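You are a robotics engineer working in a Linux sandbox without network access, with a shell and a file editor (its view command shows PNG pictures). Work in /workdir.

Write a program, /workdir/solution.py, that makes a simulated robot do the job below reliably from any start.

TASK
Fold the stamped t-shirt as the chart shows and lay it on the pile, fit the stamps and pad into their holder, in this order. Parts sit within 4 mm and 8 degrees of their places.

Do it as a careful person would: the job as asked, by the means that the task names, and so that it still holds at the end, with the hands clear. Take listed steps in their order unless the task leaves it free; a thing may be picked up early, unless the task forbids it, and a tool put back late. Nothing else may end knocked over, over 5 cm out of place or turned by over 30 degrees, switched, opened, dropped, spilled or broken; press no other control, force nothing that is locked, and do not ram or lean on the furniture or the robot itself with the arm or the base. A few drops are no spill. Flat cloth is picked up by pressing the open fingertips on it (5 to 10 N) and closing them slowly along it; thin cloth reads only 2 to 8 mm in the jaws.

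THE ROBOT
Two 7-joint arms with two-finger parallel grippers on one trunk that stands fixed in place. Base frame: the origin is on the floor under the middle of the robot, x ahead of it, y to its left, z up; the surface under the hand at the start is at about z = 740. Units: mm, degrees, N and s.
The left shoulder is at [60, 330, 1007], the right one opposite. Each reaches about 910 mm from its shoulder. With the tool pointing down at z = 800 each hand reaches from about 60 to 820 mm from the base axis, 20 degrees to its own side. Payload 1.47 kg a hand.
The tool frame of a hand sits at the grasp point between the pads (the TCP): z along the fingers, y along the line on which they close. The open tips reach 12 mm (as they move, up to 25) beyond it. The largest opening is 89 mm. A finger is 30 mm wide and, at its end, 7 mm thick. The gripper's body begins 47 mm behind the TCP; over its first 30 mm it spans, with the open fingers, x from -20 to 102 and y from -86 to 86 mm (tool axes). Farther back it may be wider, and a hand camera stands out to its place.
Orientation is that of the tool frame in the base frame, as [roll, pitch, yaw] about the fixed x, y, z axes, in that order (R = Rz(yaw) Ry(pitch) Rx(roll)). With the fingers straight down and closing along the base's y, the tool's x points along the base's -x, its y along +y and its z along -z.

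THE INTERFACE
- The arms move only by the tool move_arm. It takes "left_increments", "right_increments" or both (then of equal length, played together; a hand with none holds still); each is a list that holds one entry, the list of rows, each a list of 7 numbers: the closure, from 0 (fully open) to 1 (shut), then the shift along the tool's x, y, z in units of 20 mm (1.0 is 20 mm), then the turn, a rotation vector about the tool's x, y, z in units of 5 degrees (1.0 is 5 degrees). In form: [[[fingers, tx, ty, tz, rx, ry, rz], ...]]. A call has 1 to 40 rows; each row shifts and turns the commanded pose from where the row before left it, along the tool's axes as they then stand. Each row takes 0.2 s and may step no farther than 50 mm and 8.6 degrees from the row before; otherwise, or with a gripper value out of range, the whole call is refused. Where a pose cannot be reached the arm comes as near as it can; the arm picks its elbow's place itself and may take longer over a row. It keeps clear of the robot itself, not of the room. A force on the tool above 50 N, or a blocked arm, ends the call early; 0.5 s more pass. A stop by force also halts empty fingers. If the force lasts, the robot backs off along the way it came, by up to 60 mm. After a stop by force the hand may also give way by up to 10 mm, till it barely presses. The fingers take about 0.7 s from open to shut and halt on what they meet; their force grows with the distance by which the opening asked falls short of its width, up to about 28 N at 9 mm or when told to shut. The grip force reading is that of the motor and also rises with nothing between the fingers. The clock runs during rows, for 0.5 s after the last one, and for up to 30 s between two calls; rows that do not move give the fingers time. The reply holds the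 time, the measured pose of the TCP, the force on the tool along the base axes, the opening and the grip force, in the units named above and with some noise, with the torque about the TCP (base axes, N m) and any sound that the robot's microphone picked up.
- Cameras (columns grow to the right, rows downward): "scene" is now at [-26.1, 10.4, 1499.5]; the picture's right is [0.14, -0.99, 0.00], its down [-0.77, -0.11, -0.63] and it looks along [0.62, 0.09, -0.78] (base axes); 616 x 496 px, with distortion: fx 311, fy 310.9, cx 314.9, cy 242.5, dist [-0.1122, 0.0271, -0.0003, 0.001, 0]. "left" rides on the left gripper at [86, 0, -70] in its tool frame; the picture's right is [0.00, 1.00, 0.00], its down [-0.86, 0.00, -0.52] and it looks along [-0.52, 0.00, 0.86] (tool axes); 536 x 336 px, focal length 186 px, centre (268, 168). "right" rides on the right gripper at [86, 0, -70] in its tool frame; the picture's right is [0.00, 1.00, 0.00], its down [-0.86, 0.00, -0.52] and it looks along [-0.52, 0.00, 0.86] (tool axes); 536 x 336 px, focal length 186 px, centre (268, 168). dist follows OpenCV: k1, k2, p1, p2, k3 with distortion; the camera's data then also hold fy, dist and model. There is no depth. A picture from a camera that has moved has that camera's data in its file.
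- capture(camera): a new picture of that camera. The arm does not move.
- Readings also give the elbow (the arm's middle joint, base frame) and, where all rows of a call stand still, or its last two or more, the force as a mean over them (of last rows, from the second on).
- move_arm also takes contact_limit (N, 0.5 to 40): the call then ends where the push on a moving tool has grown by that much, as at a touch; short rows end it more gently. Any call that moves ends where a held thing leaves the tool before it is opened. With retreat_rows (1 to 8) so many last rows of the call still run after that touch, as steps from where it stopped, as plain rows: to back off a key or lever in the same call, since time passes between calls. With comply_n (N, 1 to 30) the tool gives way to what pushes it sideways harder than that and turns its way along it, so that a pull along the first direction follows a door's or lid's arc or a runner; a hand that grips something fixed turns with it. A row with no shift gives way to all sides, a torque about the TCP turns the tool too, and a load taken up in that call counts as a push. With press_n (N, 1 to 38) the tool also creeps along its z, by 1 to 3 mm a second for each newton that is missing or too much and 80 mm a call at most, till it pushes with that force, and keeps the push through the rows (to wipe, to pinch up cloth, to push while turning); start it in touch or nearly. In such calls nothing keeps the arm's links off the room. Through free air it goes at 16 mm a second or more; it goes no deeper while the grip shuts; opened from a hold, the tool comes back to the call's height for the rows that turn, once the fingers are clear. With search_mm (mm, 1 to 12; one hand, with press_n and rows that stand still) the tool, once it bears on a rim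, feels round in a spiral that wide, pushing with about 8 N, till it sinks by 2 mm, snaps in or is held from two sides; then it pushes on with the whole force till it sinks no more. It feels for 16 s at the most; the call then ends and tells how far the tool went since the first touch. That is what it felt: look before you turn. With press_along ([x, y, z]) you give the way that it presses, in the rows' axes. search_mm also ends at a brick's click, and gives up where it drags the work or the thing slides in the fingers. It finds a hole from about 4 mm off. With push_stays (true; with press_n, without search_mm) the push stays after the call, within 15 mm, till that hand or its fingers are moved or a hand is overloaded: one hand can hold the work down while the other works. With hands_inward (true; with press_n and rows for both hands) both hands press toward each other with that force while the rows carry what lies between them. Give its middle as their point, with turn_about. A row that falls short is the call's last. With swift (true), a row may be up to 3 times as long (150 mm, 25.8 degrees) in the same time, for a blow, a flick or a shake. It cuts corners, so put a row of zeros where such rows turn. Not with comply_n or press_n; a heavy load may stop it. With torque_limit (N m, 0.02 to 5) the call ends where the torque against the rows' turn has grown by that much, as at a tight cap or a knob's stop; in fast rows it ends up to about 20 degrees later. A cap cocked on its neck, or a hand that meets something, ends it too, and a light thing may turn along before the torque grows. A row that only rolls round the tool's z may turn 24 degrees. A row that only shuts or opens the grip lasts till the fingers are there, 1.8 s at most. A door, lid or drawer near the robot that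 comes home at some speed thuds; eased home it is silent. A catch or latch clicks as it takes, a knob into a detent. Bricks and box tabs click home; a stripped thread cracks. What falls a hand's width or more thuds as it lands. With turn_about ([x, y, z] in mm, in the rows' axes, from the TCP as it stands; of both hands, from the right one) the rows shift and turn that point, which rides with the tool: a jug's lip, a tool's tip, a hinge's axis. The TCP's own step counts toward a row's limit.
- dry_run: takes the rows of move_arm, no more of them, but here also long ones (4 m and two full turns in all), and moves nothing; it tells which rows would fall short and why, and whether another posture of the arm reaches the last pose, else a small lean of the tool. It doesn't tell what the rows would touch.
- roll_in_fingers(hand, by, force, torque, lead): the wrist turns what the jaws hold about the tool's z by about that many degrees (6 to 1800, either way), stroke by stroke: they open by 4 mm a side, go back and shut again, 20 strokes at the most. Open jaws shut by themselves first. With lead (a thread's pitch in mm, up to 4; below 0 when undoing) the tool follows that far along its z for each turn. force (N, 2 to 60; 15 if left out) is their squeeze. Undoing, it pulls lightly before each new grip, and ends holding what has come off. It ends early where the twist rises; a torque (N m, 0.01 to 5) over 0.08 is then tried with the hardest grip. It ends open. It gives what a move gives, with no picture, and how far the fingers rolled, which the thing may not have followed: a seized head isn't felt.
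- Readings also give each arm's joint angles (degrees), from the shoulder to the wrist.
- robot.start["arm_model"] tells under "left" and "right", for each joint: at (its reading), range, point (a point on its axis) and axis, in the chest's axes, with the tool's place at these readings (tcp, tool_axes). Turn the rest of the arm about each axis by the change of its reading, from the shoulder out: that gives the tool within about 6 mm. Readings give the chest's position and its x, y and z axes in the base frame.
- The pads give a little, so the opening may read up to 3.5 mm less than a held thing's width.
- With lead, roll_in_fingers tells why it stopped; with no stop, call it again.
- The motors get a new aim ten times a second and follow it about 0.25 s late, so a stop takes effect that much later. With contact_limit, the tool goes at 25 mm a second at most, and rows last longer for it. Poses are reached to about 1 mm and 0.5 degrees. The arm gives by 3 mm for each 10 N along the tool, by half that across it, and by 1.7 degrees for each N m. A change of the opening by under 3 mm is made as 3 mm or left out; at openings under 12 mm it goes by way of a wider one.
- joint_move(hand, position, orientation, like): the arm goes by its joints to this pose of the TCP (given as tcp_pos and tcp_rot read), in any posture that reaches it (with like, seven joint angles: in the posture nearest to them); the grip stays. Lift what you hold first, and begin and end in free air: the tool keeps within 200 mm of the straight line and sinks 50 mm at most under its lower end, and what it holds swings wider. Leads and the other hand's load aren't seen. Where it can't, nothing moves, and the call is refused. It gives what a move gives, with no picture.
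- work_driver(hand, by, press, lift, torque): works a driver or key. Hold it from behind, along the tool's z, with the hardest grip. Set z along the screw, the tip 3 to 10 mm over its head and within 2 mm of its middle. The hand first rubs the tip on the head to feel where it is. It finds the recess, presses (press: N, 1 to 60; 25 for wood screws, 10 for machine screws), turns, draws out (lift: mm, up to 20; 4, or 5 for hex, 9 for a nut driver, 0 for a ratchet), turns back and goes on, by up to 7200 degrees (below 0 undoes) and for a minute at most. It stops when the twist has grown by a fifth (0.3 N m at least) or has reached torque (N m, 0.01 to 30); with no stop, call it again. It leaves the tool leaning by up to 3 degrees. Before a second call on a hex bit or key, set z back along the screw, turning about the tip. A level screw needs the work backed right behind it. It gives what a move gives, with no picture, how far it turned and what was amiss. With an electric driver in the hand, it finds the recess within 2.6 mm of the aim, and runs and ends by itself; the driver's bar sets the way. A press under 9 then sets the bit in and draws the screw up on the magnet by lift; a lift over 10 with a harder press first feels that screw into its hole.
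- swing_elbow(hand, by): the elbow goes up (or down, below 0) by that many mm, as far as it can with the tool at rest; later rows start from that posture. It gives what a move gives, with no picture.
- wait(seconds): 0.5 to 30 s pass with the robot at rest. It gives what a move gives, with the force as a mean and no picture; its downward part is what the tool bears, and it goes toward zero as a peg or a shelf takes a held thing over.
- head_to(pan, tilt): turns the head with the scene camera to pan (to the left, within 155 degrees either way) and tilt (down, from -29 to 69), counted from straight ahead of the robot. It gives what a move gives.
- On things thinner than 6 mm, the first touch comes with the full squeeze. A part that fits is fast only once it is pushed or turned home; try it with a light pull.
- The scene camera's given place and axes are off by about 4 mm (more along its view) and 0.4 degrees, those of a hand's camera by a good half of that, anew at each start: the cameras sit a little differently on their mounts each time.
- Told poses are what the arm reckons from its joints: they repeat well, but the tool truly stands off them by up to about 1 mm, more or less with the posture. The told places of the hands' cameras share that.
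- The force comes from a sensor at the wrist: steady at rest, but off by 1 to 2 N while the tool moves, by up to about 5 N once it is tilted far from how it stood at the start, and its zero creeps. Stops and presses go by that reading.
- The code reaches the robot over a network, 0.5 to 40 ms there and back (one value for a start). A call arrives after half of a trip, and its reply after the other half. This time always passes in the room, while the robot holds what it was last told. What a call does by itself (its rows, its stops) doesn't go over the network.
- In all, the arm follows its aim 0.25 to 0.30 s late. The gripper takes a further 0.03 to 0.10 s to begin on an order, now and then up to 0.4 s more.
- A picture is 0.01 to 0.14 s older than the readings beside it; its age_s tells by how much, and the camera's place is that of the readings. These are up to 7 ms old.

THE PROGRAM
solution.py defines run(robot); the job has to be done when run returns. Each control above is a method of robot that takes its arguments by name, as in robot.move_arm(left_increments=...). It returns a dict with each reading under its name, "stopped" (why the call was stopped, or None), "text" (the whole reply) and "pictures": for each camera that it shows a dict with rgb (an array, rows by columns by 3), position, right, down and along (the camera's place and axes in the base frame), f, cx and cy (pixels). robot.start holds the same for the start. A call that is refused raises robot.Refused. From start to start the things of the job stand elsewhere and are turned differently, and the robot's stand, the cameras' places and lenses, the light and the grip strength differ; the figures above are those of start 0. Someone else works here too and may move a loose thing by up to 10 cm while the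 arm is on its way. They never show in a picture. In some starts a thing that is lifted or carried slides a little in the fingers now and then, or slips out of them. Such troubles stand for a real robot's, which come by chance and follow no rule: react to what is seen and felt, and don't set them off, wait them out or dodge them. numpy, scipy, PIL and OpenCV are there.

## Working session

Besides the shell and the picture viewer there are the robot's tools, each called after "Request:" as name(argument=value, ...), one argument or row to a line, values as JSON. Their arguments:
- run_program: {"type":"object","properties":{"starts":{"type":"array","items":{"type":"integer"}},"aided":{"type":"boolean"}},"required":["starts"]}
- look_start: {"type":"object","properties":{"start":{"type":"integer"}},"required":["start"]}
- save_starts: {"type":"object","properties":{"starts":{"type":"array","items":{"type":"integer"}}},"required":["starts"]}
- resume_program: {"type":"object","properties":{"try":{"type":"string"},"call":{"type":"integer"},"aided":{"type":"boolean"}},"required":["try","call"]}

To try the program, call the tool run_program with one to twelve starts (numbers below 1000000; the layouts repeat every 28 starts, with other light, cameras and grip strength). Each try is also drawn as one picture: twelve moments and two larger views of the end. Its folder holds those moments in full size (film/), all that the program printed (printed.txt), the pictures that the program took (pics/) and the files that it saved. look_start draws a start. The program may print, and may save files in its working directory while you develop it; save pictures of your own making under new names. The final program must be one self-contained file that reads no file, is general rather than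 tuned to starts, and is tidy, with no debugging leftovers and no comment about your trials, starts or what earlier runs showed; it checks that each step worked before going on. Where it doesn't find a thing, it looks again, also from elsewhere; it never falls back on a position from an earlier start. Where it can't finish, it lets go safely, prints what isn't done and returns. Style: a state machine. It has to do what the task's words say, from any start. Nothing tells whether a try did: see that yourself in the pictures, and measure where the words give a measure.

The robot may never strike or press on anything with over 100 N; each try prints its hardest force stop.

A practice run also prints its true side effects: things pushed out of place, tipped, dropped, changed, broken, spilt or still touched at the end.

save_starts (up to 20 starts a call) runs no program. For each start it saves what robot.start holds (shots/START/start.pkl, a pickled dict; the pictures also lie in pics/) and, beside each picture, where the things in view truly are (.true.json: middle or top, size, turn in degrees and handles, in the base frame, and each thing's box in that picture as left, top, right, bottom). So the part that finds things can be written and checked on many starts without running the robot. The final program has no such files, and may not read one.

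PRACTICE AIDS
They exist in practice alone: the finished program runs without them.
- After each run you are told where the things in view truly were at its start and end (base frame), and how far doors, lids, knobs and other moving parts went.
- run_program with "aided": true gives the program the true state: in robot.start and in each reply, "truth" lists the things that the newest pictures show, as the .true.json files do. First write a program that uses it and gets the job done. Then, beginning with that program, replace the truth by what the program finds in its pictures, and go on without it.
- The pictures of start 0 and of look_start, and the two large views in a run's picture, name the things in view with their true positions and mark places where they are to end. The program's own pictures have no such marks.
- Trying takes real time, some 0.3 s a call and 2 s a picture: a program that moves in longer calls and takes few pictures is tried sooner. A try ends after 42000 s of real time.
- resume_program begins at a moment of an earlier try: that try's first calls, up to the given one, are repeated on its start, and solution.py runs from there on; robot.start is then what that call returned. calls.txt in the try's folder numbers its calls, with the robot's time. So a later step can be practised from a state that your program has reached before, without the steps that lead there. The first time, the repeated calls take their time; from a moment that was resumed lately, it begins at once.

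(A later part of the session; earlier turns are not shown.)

```bash
cd /workdir && cat src/f_scene.py src/g_carry.py
```

```text
# ---------------------------------------------------------------- where everything is

ZONE_HALF = 275.0


class Scene:
    """Finds the things of the job and keeps track of them."""

    def __init__(self, arms, eyes):
        self.arms, self.eyes = arms, eyes
        self.table = self.lane = self.heap = self.holder = self.pile = self.cover = None
        self.parts, self.fitted, self.homes = {}, set(), {}
        self.clues = {}

    # -- looking

    def overview(self, y):
        self.arms.rest(*HANDS)
        return self.eyes.look_toward(np.array([500.0, y]))

    def close_view(self, target, distance, roll=None, hand=None):
        """A picture from the nearer hand, with its wrist rolled about as given or as it is."""
        hand = hand or min(HANDS, key=lambda hand: length(target - SHOULDER[hand]))
        roll = roll or np.clip(twist(hand, self.arms.pose(hand)), 90, 270)
        for farther, turn in itertools.product((0, 60, 160), (0, -30, 30, -60, 60, -90, 90)):
            pose = looking(hand, target, distance + farther, azimuth(hand, target) + roll + turn)
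            if self.table.allows(hand, pose):
                self.arms.rest(OTHER[hand])
                self.arms.travel({hand: pose})
                return self.eyes.look(hand)
        raise Trouble('a place could not be looked at')

    def table_grid(self, cell):
        front, left = self.table.front, self.table.left
        return Grid((front - 80, left - TABLE_WIDTH), (front + 640, left + 460), cell)

    # -- the first survey

    def survey(self):
        for y in (-80, -300, 100):
            view = self.overview(y)
            self.table = find_table(view)
            if self.table:
                self.arms.clearance = self.table.chart_gap
                self.arms.resting[RIGHT][1] = max(self.table.left - TABLE_WIDTH + 165, -730)
                view = self.overview(y)
                self.table = find_table(view) or self.table
                self.holder = find_holder(view, self.table_grid(4.0))
            if self.holder:
                break
        else:
            raise Trouble('the table with the chart and the holder was not found')
        self.survey_pile(view)
        self.holder = self.true_camera(self.holder, view)
        self.lane = self.best_lane()
        self.heap = self.shirt(self.eyes.renewed(view), TABLE + 10).outline[::4]
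        self.find_parts(self.eyes.renewed(view))

    def best_lane(self):
        """The y along which the shirt is spread: clear of the pile, and farther left where that gives it more room."""
        table = self.table
        least = max(-60 if 280 < table.front < 375 else 0, self.pile.outline[:, 1].max() + ZONE_HALF + 10)
        return min(np.minimum(least + np.arange(0, 70, 10), table.left - 235),
                   key=lambda lane: lane + 4 * max(table.front + SHIRT_LENGTH - table.room_for_shirt(lane), 0))

    def survey_pile(self, overview):
        from_head = rough = find_pile(overview, self.table_grid(4.0))
        for y in (self.table.left - 1080, self.table.left - 880):
            spot = np.array([self.table.front + 230, y])
            rough = rough or find_pile(self.close_view(raised(spot, TABLE), 430, 180), Grid.around(spot, 330, 3.0))
        if not rough:
            raise Trouble('the pile was not found')
        sightings = [(overview, from_head)] if from_head else []
        for roll in (90, 270):
            view = self.close_view(rough.top, 330, roll, RIGHT)
            rough = find_pile(view, Grid.around(rough.frame.origin, 200, 2.0))
            if not rough:
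                raise Trouble('the pile was lost from sight')
            sightings.append((view, rough))
        agreeing = [(view, seen) for view, seen in sightings if length(seen.top - rough.top) < 30]
        self.pile = self.eyes.calibrate(agreeing, 0.5)

    def true_camera(self, item, overview=None, hand=None):
        """Looks at a thing from two opposite sides, which shows how the hand's camera sits on its mount."""
        sightings = [(overview, item)] if overview else []
        for roll in (270, 90):
            view = self.close_view(item.top, 245 if item.shape is HOLDER else 175, roll, hand)
            item, score = fit(view, item, 22, 4)
            if score < 0.3:
                raise Trouble(f'the {item.shape.name} was lost from sight')
            sightings.append((view, item))
        self.eyes.trued.add(view.camera)
        return self.eyes.calibrate(sightings, 1.5)

    # -- finding what is missing

    def lose(self, shape, xy):
        """Notes that the holder or a part is not where it should be, and where to look for it first."""
        self.clues[shape] = xy
        self.parts.pop(shape, None)
        self.fitted.discard(shape)

    def find_lost(self):
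        if HOLDER in self.clues:
            self.find_holder()
        if len(self.parts) < len(PARTS):
            self.find_parts()

    def find_holder(self):
        clue = self.clues[HOLDER]
        rough = (find_holder(self.close_view(raised(clue, TABLE), 380), Grid.around(clue, 250, 3.0), self.fitted)
                 or find_holder(self.overview(clue[1]), self.table_grid(4.0), self.fitted))
        if not rough:
            raise Trouble('the holder was not found')
        self.clues[HOLDER] = rough.frame.origin
        self.sight_holder(rough)
        del self.clues[HOLDER]

    def small_things(self, overview):
        """Where something small stands on the table, on the holder's side of the pile."""
        grid = self.table_grid(3.0)
        top = TopView(overview, grid, TABLE + 14)
        ahead, aside = np.moveaxis(self.table.chart.local(grid.xy), -1, 0)
        inside = (grid.depth(grid.fill(self.table.outline)) > 12) & (grid.xy[..., 1] > self.home(self.pile).top[1] + 150)
        inside &= (ahead < -20) | (np.abs(aside) > self.table.chart_width / 2 + 30)
        things = inside & top.seen & ~top.green & ~grid.grown(top.cloth & ~top.wood, 6)
        things &= ~grid.fill(overview.silhouette(self.holder, top.z), 10)
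        things &= ~grid.grown(grid.depth(things) > 42, 55)
        return sorted(spots_of(grid, things, 8), key=lambda spot: length(spot - self.holder.frame.origin))

    def labels_about(self, xy):
        return labels_near(self.close_view(raised(xy, TABLE + 26), 280), xy, TABLE, 200)

    def likely_spots(self, overview):
        """Places to look for parts: near where they were lost, where the head sees something, then everywhere."""
        for shape in [shape for shape in PARTS if shape in self.clues]:
            yield from self.labels_about(self.clues.pop(shape))
        yield from self.small_things(overview or self.overview(self.holder.top[1]))
        yield from self.labels_about(self.holder.frame.origin)
        for y, ahead in itertools.product((150, 420, 690, -150), (90, 260, 420)):
            with contextlib.suppress(Trouble):
                yield from self.labels_about(np.array([self.table.front + ahead, self.table.left - y]))

    def find_parts(self, overview=None):
        for spot in self.likely_spots(overview):
            if self.unknown(spot):
                view = self.close_view(raised(spot, TABLE + 26), 170)
                for label in labels_near(view, spot, TABLE, 45)[:1]:
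                    item = self.unknown(label) and self.name_part(view, label)
                    from_head, score = fit(overview, item, 8, 0) if item and overview else (None, 0)
                    if score > 0.3:
                        self.eyes.calibrate([(overview, from_head), (view, item)], 0.6)
            if len(self.parts) == len(PARTS):
                break

    def unknown(self, xy):
        return all(length(xy - item.frame.origin) > 22 for item in self.parts.values())

    def name_part(self, view, label):
        """Tells which part bears a label and notes it; None if it is no part."""
        on_holder, foot = view.carry_to(label, TABLE + 26, self.holder.top[2] + 22), TABLE
        if gap_to(self.holder.outline, [on_holder]) < 0:
            label, foot = on_holder, self.holder.top[2] - 4
        fits = identify(view, label, [shape for shape in PARTS if shape not in self.fitted], foot)
        item, score = max(fits, key=lambda result: result[1] + 0.02 * (result[0].shape not in self.parts))
        return self.update(item) if is_part(item, score) else None

    # -- keeping track

    def sight_holder(self, guess):
        view = self.close_view(guess.top, 245)
        holder, score = fit(view, guess, 18, 6, self.fitted)
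        if score < 0.3:
            self.lose(HOLDER, guess.frame.origin)
            raise Trouble('the holder is not where it was')
        self.update(holder)
        return view

    def check_wells(self):
        """Finds the holder anew and checks that the fitted parts are still in their wells."""
        view = self.sight_holder(self.holder)
        labels = labels_near(view, self.holder.frame.origin, self.holder.top[2] - WELL_DEPTH, 110)
        for shape in list(self.fitted):
            place = self.well(shape).frame.origin
            if all(length(label - place) > 9 for label in labels):
                self.lose(shape, place)
                raise Trouble(f'the {shape.name} is not in its well')

    def sight_pile(self):
        """Finds the pile near its last place, by its print or by that of the shirt that lies on it."""
        view = self.close_view(self.pile.top, 340, hand=RIGHT)
        grid = Grid.around(self.pile.frame.origin, 240, 2.0)
        seen = find_pile(view, grid, STACK_HEIGHT if self.cover else PILE.height)
        if seen:
            self.pile = replace(seen, frame=seen.frame.shifted(*self.cover)) if self.cover else seen
        elif self.cover:
            raise Trouble('the pile is not where it was')
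        else:
            self.survey_pile(self.overview(self.pile.top[1]))
        return self.pile

    def home(self, item):
        """Where the holder or the pile stood before the robot moved it."""
        return self.homes.get(item.shape, item)

    def well(self, shape):
        """A part as it sits in its well."""
        return Item(shape, self.holder.frame.shifted(shape.well), self.holder.top[2] - WELL_DEPTH)

    def update(self, item):
        if item.shape is HOLDER:
            self.holder = item
            self.parts.update({shape: self.well(shape) for shape in self.fitted})
        else:
            self.parts = {shape: other for shape, other in self.parts.items()
                          if shape in self.fitted or length(other.frame.origin - item.frame.origin) > 22}
            self.parts[item.shape] = item
        return item

    def obstacles(self, item):
        """The outlines of the rigid things that the fingers must miss when they hold this one."""
        others = [other.outline for other in self.parts.values() if other.shape is not item.shape]
        return others + ([self.holder.outline] if item.shape is not HOLDER and item.foot == TABLE else [])

    def relief(self, item):
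        """How high the things stand that a carried thing has to pass over, on the room's grid."""
        known = ROOM.fill(self.table.outline, 70) | self.table.spare
        things = [(other.outline, other.top[2] - TABLE) for other in (self.holder, *self.parts.values())
                  if other.shape is not item.shape]
        things += [(outline, 75) for outline in (self.pile.outline, self.heap) if outline is not None]
        return np.max([45 * ~known] + [height * ROOM.fill(outline, 10) for outline, height in things], axis=0)

    def in_zone(self, xy):
        return (xy[..., 1] < self.lane + ZONE_HALF) & (xy[..., 0] < self.table.front + 500)

    def shirt(self, view, z, grid=None):
        """The shirt on the table, apart from the pile."""
        grid = grid or self.table_grid(2.5)
        pile = grid.fill(view.silhouette(self.pile, z), 16)
        return Cloth(view, grid, z, self.table.bare(grid) & ~pile)


# ---------------------------------------------------------------- carrying rigid things

GRIP_HEIGHT = 11.0
CARRY_HEIGHT = 9.0
NUDGES = [radius * heading(angle) for radius, first in ((1.6, 0), (2.6, 45), (3.6, 0)) for angle in range(first, 360, 90)]
FINGER_FOOT = np.array([(x, y) for x in (-15, 0, 15) for y in (0, 11)])


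@dataclass(frozen=True)
class Hold:
    """How a hand holds a thing: the closing line in the thing's frame, and the lean about that line."""
    hand: str
    closing: float
    width: float
    middle: tuple
    lean: float

    def pose(self, item, opening=None):
        yaw = item.frame.angle + self.closing - 90
        height = item.foot + GRIP_HEIGHT + 15 * abs(math.sin(math.radians(self.lean)))
        tips = Pose(raised(item.frame.at(self.middle), height), yaw, self.lean * heading(yaw), opening)
        return replace(tips, point=tips.at((0, 0, tips_short(self.width))))

    def fingers(self, item):
        frame = item.frame.shifted(self.middle, self.closing - 90)
        return frame.at(np.vstack([(FINGER_FOOT + [0, self.width / 2]) * [1, side] for side in (1, -1)]))


class Carrier:
    """Picks up stamps, pad and holder and sets them down."""

    def __init__(self, arms, eyes, scene):
        self.arms, self.eyes, self.scene = arms, eyes, scene

    def cost(self, hold, item):
        pose = hold.pose(item)
        if not self.scene.table.allows(hold.hand, pose):
            return math.inf
        fingers = hold.fingers(item)
        gap = min((gap_to(outline, fingers) for outline in self.scene.obstacles(item)), default=20)
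        if gap < 0.5:
            return math.inf
        gap = gap if self.scene.heap is None else min(gap, gap_to(self.scene.heap, fingers))
        cramped = max(240 - length(pose.point[:2] - SHOULDER[hold.hand][:2]), 0)
        return 2 * max(12 - gap, 0) + 0.4 * abs(hold.lean) + 0.1 * cramped

    def plan(self, item, goal, period):
        """The best hold for bringing a thing to a goal that may be turned by steps of a period, or None."""
        goals = [replace(goal, frame=goal.frame.shifted((0, 0), turn)) for turn in range(0, 360, period)]
        best = (math.inf, None)
        for lean, hand, (closing, width, middle), flip in itertools.product(
                (0, -8, 8, -16, 16, -24), HANDS, item.shape.grips, (0, 180)):
            hold = Hold(hand, closing + flip, width, middle, lean)
            cost = self.cost(hold, item) if 0.8 * abs(lean) < best[0] else math.inf
            for turned in goals if cost < best[0] else ():
                roll = abs(twist(hand, hold.pose(item)) - twist(hand, hold.pose(turned)))
                total = cost + self.cost(hold, turned) + 0.01 * roll
                if total < best[0]:
                    best = (total, (hold, turned))
        return best[1]

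    def free_places(self, item, barred):
        """Free places for a thing, on the green table before the one beside it, and the nearest first."""
        scene = self.scene
        green = ROOM.depth(ROOM.fill(scene.table.outline)) > 8
        free = (green & scene.table.bare(ROOM) | scene.table.spare) & ~barred
        taken = scene.obstacles(replace(item, foot=TABLE)) + [scene.pile.outline]
        taken += [] if scene.heap is None else [scene.heap]
        for outline in taken + ([] if item.shape is HOLDER else [scene.home(scene.holder).outline]):
            free &= ~ROOM.fill(outline, 28)
        depth, spots = ROOM.depth(free), ROOM.xy[::4, ::4].reshape(-1, 2)
        places = []
        for angle in (0, 90) if item.shape is HOLDER else (item.frame.angle,):
            rim = Frame(np.zeros(2), angle).at(np.vstack([edge_samples(item.shape.outline, 20)[0], item.shape.outline]))
            places += [Item(item.shape, Frame(spot, angle))
                       for spot in spots[ROOM.read(depth, spots[:, None] + rim).min(axis=1) > 4]]
        return sorted(places, key=lambda place: length(place.top - item.top) + 400 * (place.top[1] > scene.table.left))

    def set_aside(self, item, barred):
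        """Carries a thing to a free place from which one hand can bring it to where it belongs."""
        home = self.scene.home(self.scene.holder).frame.shifted(item.shape.well or (0, 0)).origin

        def linked(one, other):
            return any(max(length(xy - SHOULDER[hand][:2]) for xy in (one, other)) < 770 for hand in HANDS)

        places = [place for place in self.free_places(item, barred) if linked(place.frame.origin, item.frame.origin)]
        handy = [place for place in places if linked(place.frame.origin, home)]
        for place in (handy or places)[::3][:30]:
            plan = self.plan(item, place, 180 if item.shape is HOLDER else 90)
            if plan:
                return self.carry(item, *plan)
        raise Trouble(f'there is no free place for the {item.shape.name}')

    def bring(self, item, goal):
        """Carries a thing to its goal, or else to a place from which it can be brought there."""
        plan = self.plan(item, goal, item.shape.period)
        if plan:
            self.carry(item, *plan)
        else:
            self.set_aside(item, np.linalg.norm(ROOM.xy - item.frame.origin, axis=-1) < 120)

    @staticmethod
    def hover(hold, item, opening=None, height=60):
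        """The pose from which the hand's camera sees a thing or a well."""
        pose = hold.pose(item, opening)
        return replace(pose, point=pose.at((-40, 0, -150) if item.shape is HOLDER else (-45, 0, -height)))

    def sight(self, hand, item):
        """Finds a thing in the hand's picture, about where it was."""
        view, scene = self.eyes.look(hand), self.scene
        if item.shape is HOLDER:
            seen, score = fit(view, item, 14, 5)
            if score > 0.3:
                return scene.update(seen)
        for label in labels_near(view, item.frame.origin, item.foot, 20)[:1] if item.shape is not HOLDER else ():
            seen, score = identify(view, label, [shape for shape in PARTS if shape not in scene.fitted], item.foot)[0]
            if is_part(seen, score) and scene.update(seen).shape is item.shape:
                turn = wrap(seen.frame.angle - item.frame.angle, item.shape.period) * (item.shape is not ROUND)
                return scene.update(replace(seen, frame=Frame(seen.frame.origin, item.frame.angle + turn)))
        scene.lose(item.shape, item.frame.origin)
        raise Trouble(f'the {item.shape.name} is not where it was')

    def approach(self, hold, item, opening):
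        arms, hand = self.arms, hold.hand
        arms.rest(OTHER[hand])
        if hand not in self.eyes.trued and item.foot == TABLE:
            with contextlib.suppress(Trouble):
                self.scene.true_camera(item, hand=hand)
        arms.travel({hand: self.hover(hold, item, opening)})
        seen = self.sight(hand, item)
        if not seen.frame.near(item.frame, 15, 15):
            raise Trouble(f'the {item.shape.name} has been moved')
        return seen

    def check_grip(self, hold, item):
        if not -4.5 < self.arms.opening(hold.hand) - hold.width < 2.5:
            raise Trouble(f'the {item.shape.name} is not squarely in the fingers')

    def carry(self, item, hold, goal):
        arms, scene, hand = self.arms, self.scene, hold.hand
        opening = min(hold.width + (13 if item.shape is HOLDER else 18), FULL_OPENING)
        item = self.approach(hold, item, opening)
        if item.shape is HOLDER:
            scene.homes.setdefault(HOLDER, item)
        try:
            pose = hold.pose(item, opening)
            arms.move({hand: [pose.lifted(45), pose.lifted(22), pose.lifted(22)]})
            arms.move({hand: [pose]}, contact_limit=8)
            arms.grip(hand, 0)
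            self.check_grip(hold, item)
            above = self.hover(hold, goal, height=42) if goal.foot > TABLE else hold.pose(goal).lifted(CARRY_HEIGHT)
            arms.move({hand: self.skim(hold, item, above)}, step=36)
            self.check_grip(hold, item)
            down = self.insert(hold, goal) if goal.foot > TABLE else self.lower(hand, hold.pose(goal), CARRY_HEIGHT) < 2.5
            arms.grip(hand, min(hold.width + 8, FULL_OPENING))
            arms.lift_off(hand, 35)
        except Trouble:
            scene.lose(item.shape, arms.pose(hand).point[:2])
            raise
        if goal.foot > TABLE and down:
            scene.fitted.add(item.shape)
            scene.update(scene.well(item.shape))
        else:
            arms.move({hand: [self.hover(hold, goal, FULL_OPENING)]})
            self.sight(hand, goal if goal.foot == TABLE else replace(goal, foot=goal.foot + WELL_DEPTH / 2))

    def skim(self, hold, item, goal):
        """Poses that carry a thing to a goal just clear of the table and of what stands on it, so that it cannot fall far."""
        hand, relief, start = hold.hand, self.scene.relief(item), self.arms.pose(hold.hand)
        level = start.point[2] - item.foot + TABLE
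        hull = cv2.convexHull(np.float32(np.vstack([item.outline, hold.fingers(item)])))[:, 0]
        hull = Frame(start.point[:2], start.yaw).local(hull)
        corners = self.arms.way_to(hand, goal.lifted(level - goal.point[2]), level)[:-1]
        poses = corners[:1]
        for last, following in zip(corners, corners[1:]):
            count = 1 + int(max(length(following.point - last.point) / 28, abs(following.yaw - last.yaw) / 7))
            poses += [Arms.between(hand, last, following, (k + 1) / count, True) for k in range(count)]
        heights = [relief[ROOM.fill(Frame(pose.point[:2], pose.yaw).at(hull))].max() for pose in poses]
        return [Pose(raised(pose.point[:2], level + height + CARRY_HEIGHT), pose.yaw, hold.lean * heading(pose.yaw))
                for pose, height in zip(poses, ndimage.maximum_filter1d(heights, 3))] + [goal]

    def lower(self, hand, pose, start):
        """Lowers the held thing from a height until it stands. Tells by how much the hand stayed above the pose."""
        self.arms.move({hand: [pose.lifted(start)] * 2}, step=20)
        self.arms.follow({hand: [pose.lifted(-5)]}, step=4, contact_limit=3.5)
        if self.arms.opening(hand) < 15:
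            raise Trouble('the held thing slipped out')
        return self.arms.pose(hand).point[2] - pose.point[2]

    def insert(self, hold, goal):
        """Lowers the held part into its well, feeling round for it if need be. Tells whether it surely went down."""
        scene, hand = self.scene, hold.hand
        holder, score = fit(self.eyes.look(hand), scene.holder, 4, 2, scene.fitted, 0.2)
        if score > 0.3:
            turn = goal.frame.angle - scene.holder.frame.angle
            goal = replace(goal, frame=scene.update(holder).frame.shifted(goal.shape.well, turn))
        pose = hold.pose(goal)
        self.arms.move({hand: [pose.lifted(38)]}, step=25)
        first = self.lower(hand, pose, WELL_DEPTH + 16)
        if first < 2.5:
            return True
        for nudge in NUDGES:
            self.arms.move({hand: [self.arms.pose(hand).lifted(2.5)]})
            short = self.lower(hand, pose.moved(pose.axes[:, :2] @ nudge * [1, 1, 0]), first + 2.5)
            if short < max(first - 6, 2.5):
                return short < 2.5
        self.lower(hand, pose, first + 2.5)
        return False

    def feel_seat(self, item):
        """Touches a part that lies on the holder, to learn how high it stands. Tells whether it is in its well."""
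        arms, well = self.arms, self.scene.well(item.shape)
        hand = min(HANDS, key=lambda hand: length(item.top - SHOULDER[hand]))
        arms.rest(OTHER[hand])
        arms.travel({hand: Pose(item.top + [0, 0, 18], azimuth(hand, item.top) + 180, opening=0)})
        touched = arms.touch_down(hand, 32, 3)
        foot = arms.pose(hand).point[2] - item.shape.height
        arms.move({hand: [arms.pose(hand).lifted(30), arms.pose(hand).lifted(40, opening=FULL_OPENING)]}, step=15)
        if not touched:
            self.scene.lose(item.shape, item.frame.origin)
            raise Trouble(f'the {item.shape.name} is not where it was')
        self.scene.update(replace(item, foot=foot))
        return foot < well.foot + 2.5 and length(item.frame.origin - well.frame.origin) < 6
```

```bash
cd /workdir && cat src/g_pile.py src/h_fold.py
```

```text
# ---------------------------------------------------------------- sliding the pile

CURVE = 0.09


@dataclass(frozen=True)
class Pusher:
    """Open fingers against a side of the pile, leaning clear of what lies on it.

    The side is the angle of its normal in the pile's frame. A flip of 180 has the camera over the pile.
    """
    hand: str
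    side: float
    flip: float
    lean: float

    def pose(self, pile, gap=0.0):
        face, half = pile.shifted((0, 0), self.side), abs(PILE.outline[0] @ heading(self.side))
        spot = raised(face.at((half + 13.5 + gap, 0)), TABLE + 5 + 0.2 * self.lean)
        tips = Pose(spot, face.angle + 180 + self.flip, -self.lean * face.u, FULL_OPENING)
        return replace(tips, point=tips.at((0, 0, tips_short(FULL_OPENING))))


def course(pile, goal, side):
    """The frames through which a push from one side takes the pile toward a goal, curving by CURVE degrees a mm at most."""
    face = goal.shifted((0, 0), side)
    distance, aside = face.local(pile.origin)
    first = wrap(pile.angle - goal.angle)
    turn = np.clip(-first, -CURVE * distance, CURVE * distance)
    spare = CURVE * distance - abs(turn)
    bulge = np.clip(6 * (bearing((distance, aside)) - first - turn / 2), -spare, spare)
    shares = np.linspace(0, 1, 2 + int(distance / 22))
    angles = first + shares * (turn + bulge * (1 - shares))
    drifts = np.append(0, np.cumsum(np.tan(np.radians(angles[1:] + angles[:-1]) / 2))) * distance * shares[1]
    return [Frame(face.at((distance * (1 - share), aside - drift)), goal.angle + angle)
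            for share, drift, angle in zip(shares, drifts, angles)]


class Slider:
    """Draws the bare pile by its top, and pushes it by its sides once the shirt lies on it."""

    def __init__(self, arms, scene):
        self.arms, self.scene = arms, scene

    def drawing(self, goal):
        """The poses that draw the pile to a goal, turning it on the near part of the table and as far as the wrist can."""
        start, plans = self.scene.pile.frame, []
        shortest, way = wrap(goal.angle - start.angle), goal.origin - start.origin
        middle = start.origin + way * ([0.9, 0.25] if way[0] < 0 else [0.2, 0.4])
        turned = goal.origin - unit(goal.origin - middle) * min(50, 0.3 * length(way))
        points = raised([start.origin, middle, turned, goal.origin], TABLE + PILE.height - tips_short(FULL_OPENING))
        for turn, share, roll in itertools.product(
                (shortest, shortest - math.copysign(360, shortest)), (1, 0.5, 0), range(15, 350, 15)):
            yaws = azimuth(RIGHT, start.origin) + roll + share * (turn + np.clip(turn, -6, 6)) * np.array([0, 0, 1, 1])
            if all(12 < yaw - azimuth(RIGHT, point) < 348 for point, yaw in zip(points, yaws)):
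                poses = [squarely(RIGHT, Pose(point, yaw, opening=FULL_OPENING)) for point, yaw in zip(points, yaws)]
                if all(self.scene.table.allows(RIGHT, pose) and pose.lean @ heading(pose.yaw) < 20 for pose in poses):
                    cost = 3 * abs(wrap(shortest - share * turn)) + abs(share * turn) + 0.05 * abs(roll - 180)
                    plans.append((cost + sum(length(pose.lean) for pose in poses), poses))
        if not plans:
            raise Trouble('the pile is out of reach')
        return min(plans, key=lambda plan: plan[0])[1]

    def draw(self, goal):
        """Presses the open fingers on the pile and draws it toward a goal."""
        arms, scene = self.arms, self.scene
        poses = self.drawing(goal)
        scene.homes.setdefault(PILE, scene.pile)
        arms.rest(LEFT)
        arms.travel({RIGHT: poses[0].lifted(14)})
        if not arms.touch_down(RIGHT, 26, 4):
            raise Trouble('the fingers missed the pile')
        sunk = arms.pose(RIGHT).point[2] - poses[0].point[2]
        arms.follow({RIGHT: [pose.lifted(sunk) for pose in [poses[0]] * 3 + poses + [poses[-1]]]},
                    step=18, turn=6, press_n=8)
        reached = arms.pose(RIGHT)
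        scene.pile = Item(PILE, Frame(reached.point[:2], scene.pile.frame.angle + reached.yaw - poses[0].yaw))
        arms.lift_off(RIGHT, 60)

    def pusher(self, hand, side, frames):
        """The pusher that can follow one side of the pile through these frames, or None."""
        for lean, flip in itertools.product((12, 25), (0, 180)):
            pusher = Pusher(hand, side, flip, lean)
            poses = [pusher.pose(frames[0], 30), pusher.pose(frames[-1], 30), *map(pusher.pose, frames[2::3])]
            if (all(self.scene.table.allows(hand, pose) and not cramped(pose) for pose in poses)
                    and np.ptp([twist(hand, pose) for pose in poses]) < 200):
                return pusher
        return None

    def stays_clear(self, frames):
        """Whether the pile stays well on the table, off the chart and off what was set aside."""
        table = self.scene.table
        gaps = [table.chart_gap(raised(frame.at(edge_samples(PILE.outline, 40)[0]), TABLE)) for frame in frames]
        return (min(gaps) >= min(gaps[0], 32) and frames[-1].origin[1] < self.scene.lane + 40
                and all(frame.origin[0] > table.front + 70 for frame in frames[1:]))

    @staticmethod
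    def strokes(pile, home):
        """What might be done next: the side that each hand takes, and the frames that the pile goes through."""
        wanted = wrap(home.angle - pile.angle)
        for side in range(0, 360, 90):
            facing = (pile.angle + side) % 360
            for turn in {np.clip(facing + turn, 42, 162) - facing for turn in (wanted, wanted - 20, wanted + 20, -70, -45, 45, 70)}:
                if 42 < facing < 162 and abs(turn) > 12:
                    yield ({LEFT: side, RIGHT: side + 180},
                           [pile.shifted((0, 0), step) for step in np.linspace(0, turn, 2 + int(abs(turn) / 6))])
            if abs(wanted) < 30 and home.shifted((0, 0), side).local(pile.origin)[0] > 8:
                frames = course(pile, home, side)
                for share in (1, 0.75, 0.5):
                    yield {RIGHT: side}, frames[:1 + math.ceil(share * (len(frames) - 1))]
            for distance in (50, 110, 180):
                yield {RIGHT: side}, course(pile, pile.shifted(-distance * heading(side)), side)

    def next_stroke(self, home):
        """The first stroke of the shortest series that brings the pile home, or None if none is worth making."""
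        def misfit(frame):
            """How badly the pile is placed, and about how many strokes would mend that."""
            off, turn = length(frame.origin - home.origin), abs(wrap(frame.angle - home.angle))
            worth = (off + 2.5 * turn) / 14
            return (100 + turn, 2.5 + turn / 45) if turn > 28 else (worth, min(worth, 1 + worth / 25))

        order, seen = itertools.count(), set()
        queue, best = [(0, next(order), 0, None, {}, [self.scene.pile.frame])], (math.inf, None)
        while queue and len(seen) < 120 and queue[0][0] < best[0]:
            _, _, count, first, sides, frames = heapq.heappop(queue)
            pile = frames[-1]
            key = (*np.round(pile.origin / 12), round(pile.angle % 360 / 6))
            if key in seen or sides and not self.stays_clear(frames):
                continue
            pushers = {hand: self.pusher(hand, side, frames) for hand, side in sides.items()}
            if all(pushers.values()):
                seen.add(key)
                first = first or pushers and (pushers, frames)
                best = min(best, (count + misfit(pile)[0], first), key=lambda result: result[0])
                for sides, frames in self.strokes(pile, home):
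                    heapq.heappush(queue, (count + 1 + misfit(frames[-1])[1], next(order), count + 1, first, sides, frames))
        return best[1]

    def shove(self, pushers, frames):
        """Sets the fingers down beside the pile, takes it through these frames and lifts them off."""
        arms, first, last = self.arms, frames[0], frames[-1]
        arms.rest(*(hand for hand in HANDS if hand not in pushers))
        arms.travel({hand: pusher.pose(first, 30).lifted(70) for hand, pusher in pushers.items()}, TABLE + 150)
        arms.move({hand: [pusher.pose(first, 30)] for hand, pusher in pushers.items()}, step=25)
        self.scene.pile = Item(PILE, last)
        arms.move({hand: [pusher.pose(first, gap) for gap in (20, 10, 4)] + [pusher.pose(frame) for frame in frames]
                   + [pusher.pose(last, gap) for gap in (0, 15, 30)] + [pusher.pose(last, 30).lifted(70)]
                   for hand, pusher in pushers.items()}, step=25)


# ---------------------------------------------------------------- handling the shirt

PINCH_DEPTH = 20.0
SLEEVE_SPAN = 415.0
ACROSS = {hand: 90.0 * SIDE[hand] for hand in HANDS}
EDGE_HOLD, EDGE_LEAN = 62.0, 9.0


def fold_line(along):
    """How far from the middle the sides are folded. The hem is made narrower, to lie hidden in the folded shirt."""
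    return 78 + 0.034 * along


@dataclass(frozen=True)
class Pinch:
    """One finger stays on a point while the other sweeps up to it from a way. With no way, both close on it."""
    point: np.ndarray
    yaw: float
    way: np.ndarray = field(default_factory=lambda: np.zeros(2))
    opening: float = 40.0
    lean: np.ndarray = field(default_factory=lambda: np.zeros(2))

    def pose(self, hand, height, share=1.0):
        opening = self.opening * share
        point = raised(self.point + self.way * max(opening, 4) / 2, TABLE + height - tips_short(self.opening))
        return squarely(hand, Pose(point, self.yaw, self.lean, opening))

    def turned_over(self, way, radius, height, steps):
        """The poses that turn the pinched flap over, about a line that lies this far along a way."""
        return [Pose(raised(self.point + way * radius * (1 - math.cos(angle)),
                            TABLE + 4 + 0.8 * radius * math.sin(angle) + height * angle / math.pi), self.yaw, self.lean)
                for angle in np.linspace(0, math.pi, steps + 1)[1:]]


class Folder:
    """Spreads the shirt in the lane, folds it and lays it on the pile."""

    def __init__(self, arms, eyes, scene):
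        self.arms, self.eyes, self.scene = arms, eyes, scene
        self.hem = self.packet = None

    @property
    def room(self):
        return self.scene.table.room_for_shirt(self.scene.lane)

    def look(self, height=5):
        return self.scene.shirt(self.scene.overview(self.scene.lane), TABLE + height)

    def look_closely(self, xy, height, half):
        view = self.scene.close_view(raised(xy, TABLE + height), 2 * half, hand=RIGHT)
        return self.scene.shirt(view, TABLE + height, Grid.around(xy, half, 2.0))

    def pinch(self, pinches, height=10, force=7):
        """Pinches the cloth. Gives the pinches at the points that the fingers truly hold."""
        arms = self.arms
        nearest = min(pinch.point[0] for pinch in pinches.values())
        arms.rest(*(hand for hand in HANDS if hand not in pinches and arms.asked[hand] > 0))
        arms.travel({hand: pinch.pose(hand, height + 60 + 0.2 * (pinch.point[0] - nearest))
                     for hand, pinch in pinches.items()})
        arms.move({hand: [pinch.pose(hand, height)] for hand, pinch in pinches.items()})
        arms.move({hand: [pinch.pose(hand, height, share) for share in (1, 1, 1, 1, 0.8, 0.6, 0.4, 0.2, 0, 0)]
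                   for hand, pinch in pinches.items()}, press_n=force)
        if min(arms.opening(hand) for hand in pinches) < 1.2:
            raise Trouble('a pinch missed the cloth')
        return {hand: replace(pinch, point=arms.pose(hand).point[:2]) for hand, pinch in pinches.items()}

    def release(self, hands, way, opening=30):
        """Opens so that the finger over the trailing cloth stays still, and draws the hands off slowly."""
        ways = {hand: [self.arms.pose(hand).moved(raised(way * opening * share / 2, 0), opening=opening * share)
                       for share in (0.4, 0.7, 1, 1)] for hand in hands}
        self.arms.move({hand: way + [replace(way[-1], point=way[-1].at((0, 0, -50)))] for hand, way in ways.items()},
                       step=17)

    def abreast(self, half, places):
        """Takes both hands, side by side over the lane, through places (x, height)."""
        self.arms.move({hand: [Pose(np.array([x, self.scene.lane + SIDE[hand] * half, TABLE + height]), ACROSS[hand])
                               for x, height in places] for hand in HANDS}, step=40)

    def pinch_sleeve(self):
        """Takes the end that juts out of the heap with the right hand."""
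        rough = max(self.look(30).tips(), key=lambda tip: tip.point @ heading(-40))
        tips = self.look_closely(rough.inset(20), 25, 130).tips()
        tip = min(tips, key=lambda tip: length(tip.point - rough.point), default=rough)
        if length(tip.point - rough.point) > 45:
            raise Trouble('the shirt has been moved')
        pinches = [Pinch(tip.inset(22), bearing(tip.way) + 25 + turn, opening=45)
                   for turn in (0, 180, -20, 160, 20, 200, -45, 135, 45, 225, 90, 270)]
        pinches = [pinch for pinch in pinches if self.scene.table.allows(RIGHT, pinch.pose(RIGHT, 0))]
        if not pinches:
            raise Trouble('the sleeve is out of reach')
        self.pinch({RIGHT: pinches[0]}, height=14)
        self.scene.heap = None

    def trail(self):
        """Hangs the shirt from the right hand and trails it over the table. Gives the tip that trails last."""
        x, lane, start = self.scene.table.front + 170, self.scene.lane, self.arms.pose(RIGHT)
        self.arms.move({RIGHT: [start.moved([-20, 0, 130]), Pose(np.array([x, lane + 100, TABLE + 470]), -70)]})
        self.arms.move({RIGHT: [Pose(np.array([x, lane - 180, TABLE + 250]), -90)]}, step=35)
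        tips = self.scene.shirt(self.eyes.look_toward(np.array([500.0, lane])), TABLE + 8).tips()
        return max(tips, key=lambda tip: tip.point @ heading(85), default=None)

    def open_out(self):
        """Hangs the shirt between both hands by its sleeves and lays it down."""
        self.pinch_sleeve()
        tip = self.trail()
        if not tip:
            raise Trouble('the second sleeve was not found')
        self.pinch({LEFT: Pinch(tip.inset(12), ACROSS[LEFT], opening=45)})
        end = min(self.room - 100, self.scene.table.front + 390)
        start = max(end - 390, 280)
        self.arms.move({LEFT: [self.arms.pose(LEFT).lifted(130)], RIGHT: [self.arms.pose(RIGHT).lifted(30)]})
        self.abreast(SLEEVE_SPAN / 2, [(start + 20, 406), (start, 336), (end, 16)])
        self.release(HANDS, heading(0))

    def hem_pinch(self, cloth, side):
        near = self.hem.local(cloth.grid.xy)[..., 0] < 90
        return self.hem.at(cloth.corner(self.hem, (-1, side), PINCH_DEPTH, near))

    def flatten(self, cloth):
        """Hangs the shirt from the corners of its hem and lays it along the lane, with the hem near."""
        hem, front = self.hem, self.scene.table.front
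        self.pinch({hand: Pinch(self.hem_pinch(cloth, SIDE[hand]) + 5 * hem.u, hem.angle + ACROSS[hand], -hem.u)
                    for hand in HANDS})
        far = min(self.room - 15, 795, front + 433)
        near = max(far - 425, front - 15)
        self.abreast(HEM_WIDTH / 2 - PINCH_DEPTH, [(front + 170, 160), (min(front + 330, far), 450), (min(far, 730), 450),
                                                   (far, 428), (far, 400), (near + 40, 20), (near + 25, 12)])
        self.release(HANDS, heading(180))
        self.hem = Frame(np.array([near, self.scene.lane]))

    def lies_flat(self, cloth):
        """Whether the whole body lies open along the lane."""
        body = self.hem.shifted((195, 0)).at(rectangle(370, HEM_WIDTH - 40))
        return (cloth.missing(body) < 2500 and abs(cloth.ends(self.hem, 65)[1] - SHIRT_LENGTH) < 25
                and abs(self.hem.angle) < 15 and abs(self.hem.origin[1] - self.scene.lane) < 50)

    def fold_side(self, cloth, hand):
        """Folds in what lies beyond the fold line on one hand's side. Tells whether there was anything."""
        hem, side, pinches = self.hem, SIDE[hand], {}
        along, across = np.moveaxis(hem.local(cloth.grid.xy), -1, 0)
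        beyond = (side * across > fold_line(along) + 4) & (cloth.grid.xy[..., 0] > self.scene.table.front + 8)
        for name, among, toward, yaw in ((hand, along > 240, 0.5, 0), (OTHER[hand], along < 120, -1, 180)):
            corner = cloth.corner(hem, (toward, side), PINCH_DEPTH, beyond & among)
            if corner is not None:
                pinches[name] = Pinch(hem.at(corner + [0, -5 * side]), hem.angle + yaw, side * hem.v)
        if pinches:
            ways = {}
            for name, pinch in self.pinch(pinches).items():
                along, across = hem.local(pinch.point)
                ways[name] = pinch.turned_over(-pinch.way, side * across - fold_line(along), 10, 8)
            self.arms.move(ways)
            self.release(pinches, -side * hem.v)
        return bool(pinches)

    @staticmethod
    def edge_pinches(frame, opening):
        """Both hands side by side on the near edge of the folded shirt, with their cameras turned outward."""
        return {hand: Pinch(frame.at((22, EDGE_HOLD * SIDE[hand])), frame.angle - ACROSS[hand], -frame.u, opening,
                            -EDGE_LEAN * SIDE[hand] * frame.v) for hand in HANDS}

    def fold_hem(self, cloth):
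        """Brings the hem of the strip up to the collar."""
        strip = cloth.centred(self.hem, (25, 50, 350, 380))
        near, far = cloth.ends(strip, 55)
        near = max(near, self.scene.table.front - 12 - strip.origin[0])
        pinches = self.pinch(self.edge_pinches(strip.shifted((near, 0)), 40), height=15)
        self.arms.move({hand: pinch.turned_over(strip.u, (far - near - 66) / 2, 18, 12)
                        for hand, pinch in pinches.items()}, step=40)
        self.release(HANDS, strip.u)
        self.packet = strip.shifted((far - 108, 0))

    def stack(self, packet_length):
        """Lifts the folded shirt by its fold and lays it the other side up on the pile."""
        spine, pile = self.packet.shifted((-packet_length / 2, 0)), self.scene.pile.frame
        pinches = self.pinch(self.edge_pinches(spine, 46), height=22, force=8)
        asides = {hand: spine.local(pinch.point)[1] for hand, pinch in pinches.items()}

        def sweep(frame, places, step):
            self.arms.move({hand: [Pose(raised(frame.at((along, asides[hand])), TABLE + height),
                                        frame.angle - ACROSS[hand], -EDGE_LEAN * SIDE[hand] * frame.v)
                                   for along, height in places] for hand in HANDS}, step=step)

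        edge, hang = Frame(pile.at((packet_length / 2, 0)), pile.angle + 180), PILE.height + packet_length
        sweep(spine, [(20, 60), (30, hang + 12)], 30)
        sweep(edge, [(-45, hang + 20), (-45, hang - 25)], 30)
        sweep(edge, [(60, hang - 65), (150, PILE.height + 70), (packet_length - 10, PILE.height + 14)], 25)
        self.release(HANDS, edge.u, 36)
```

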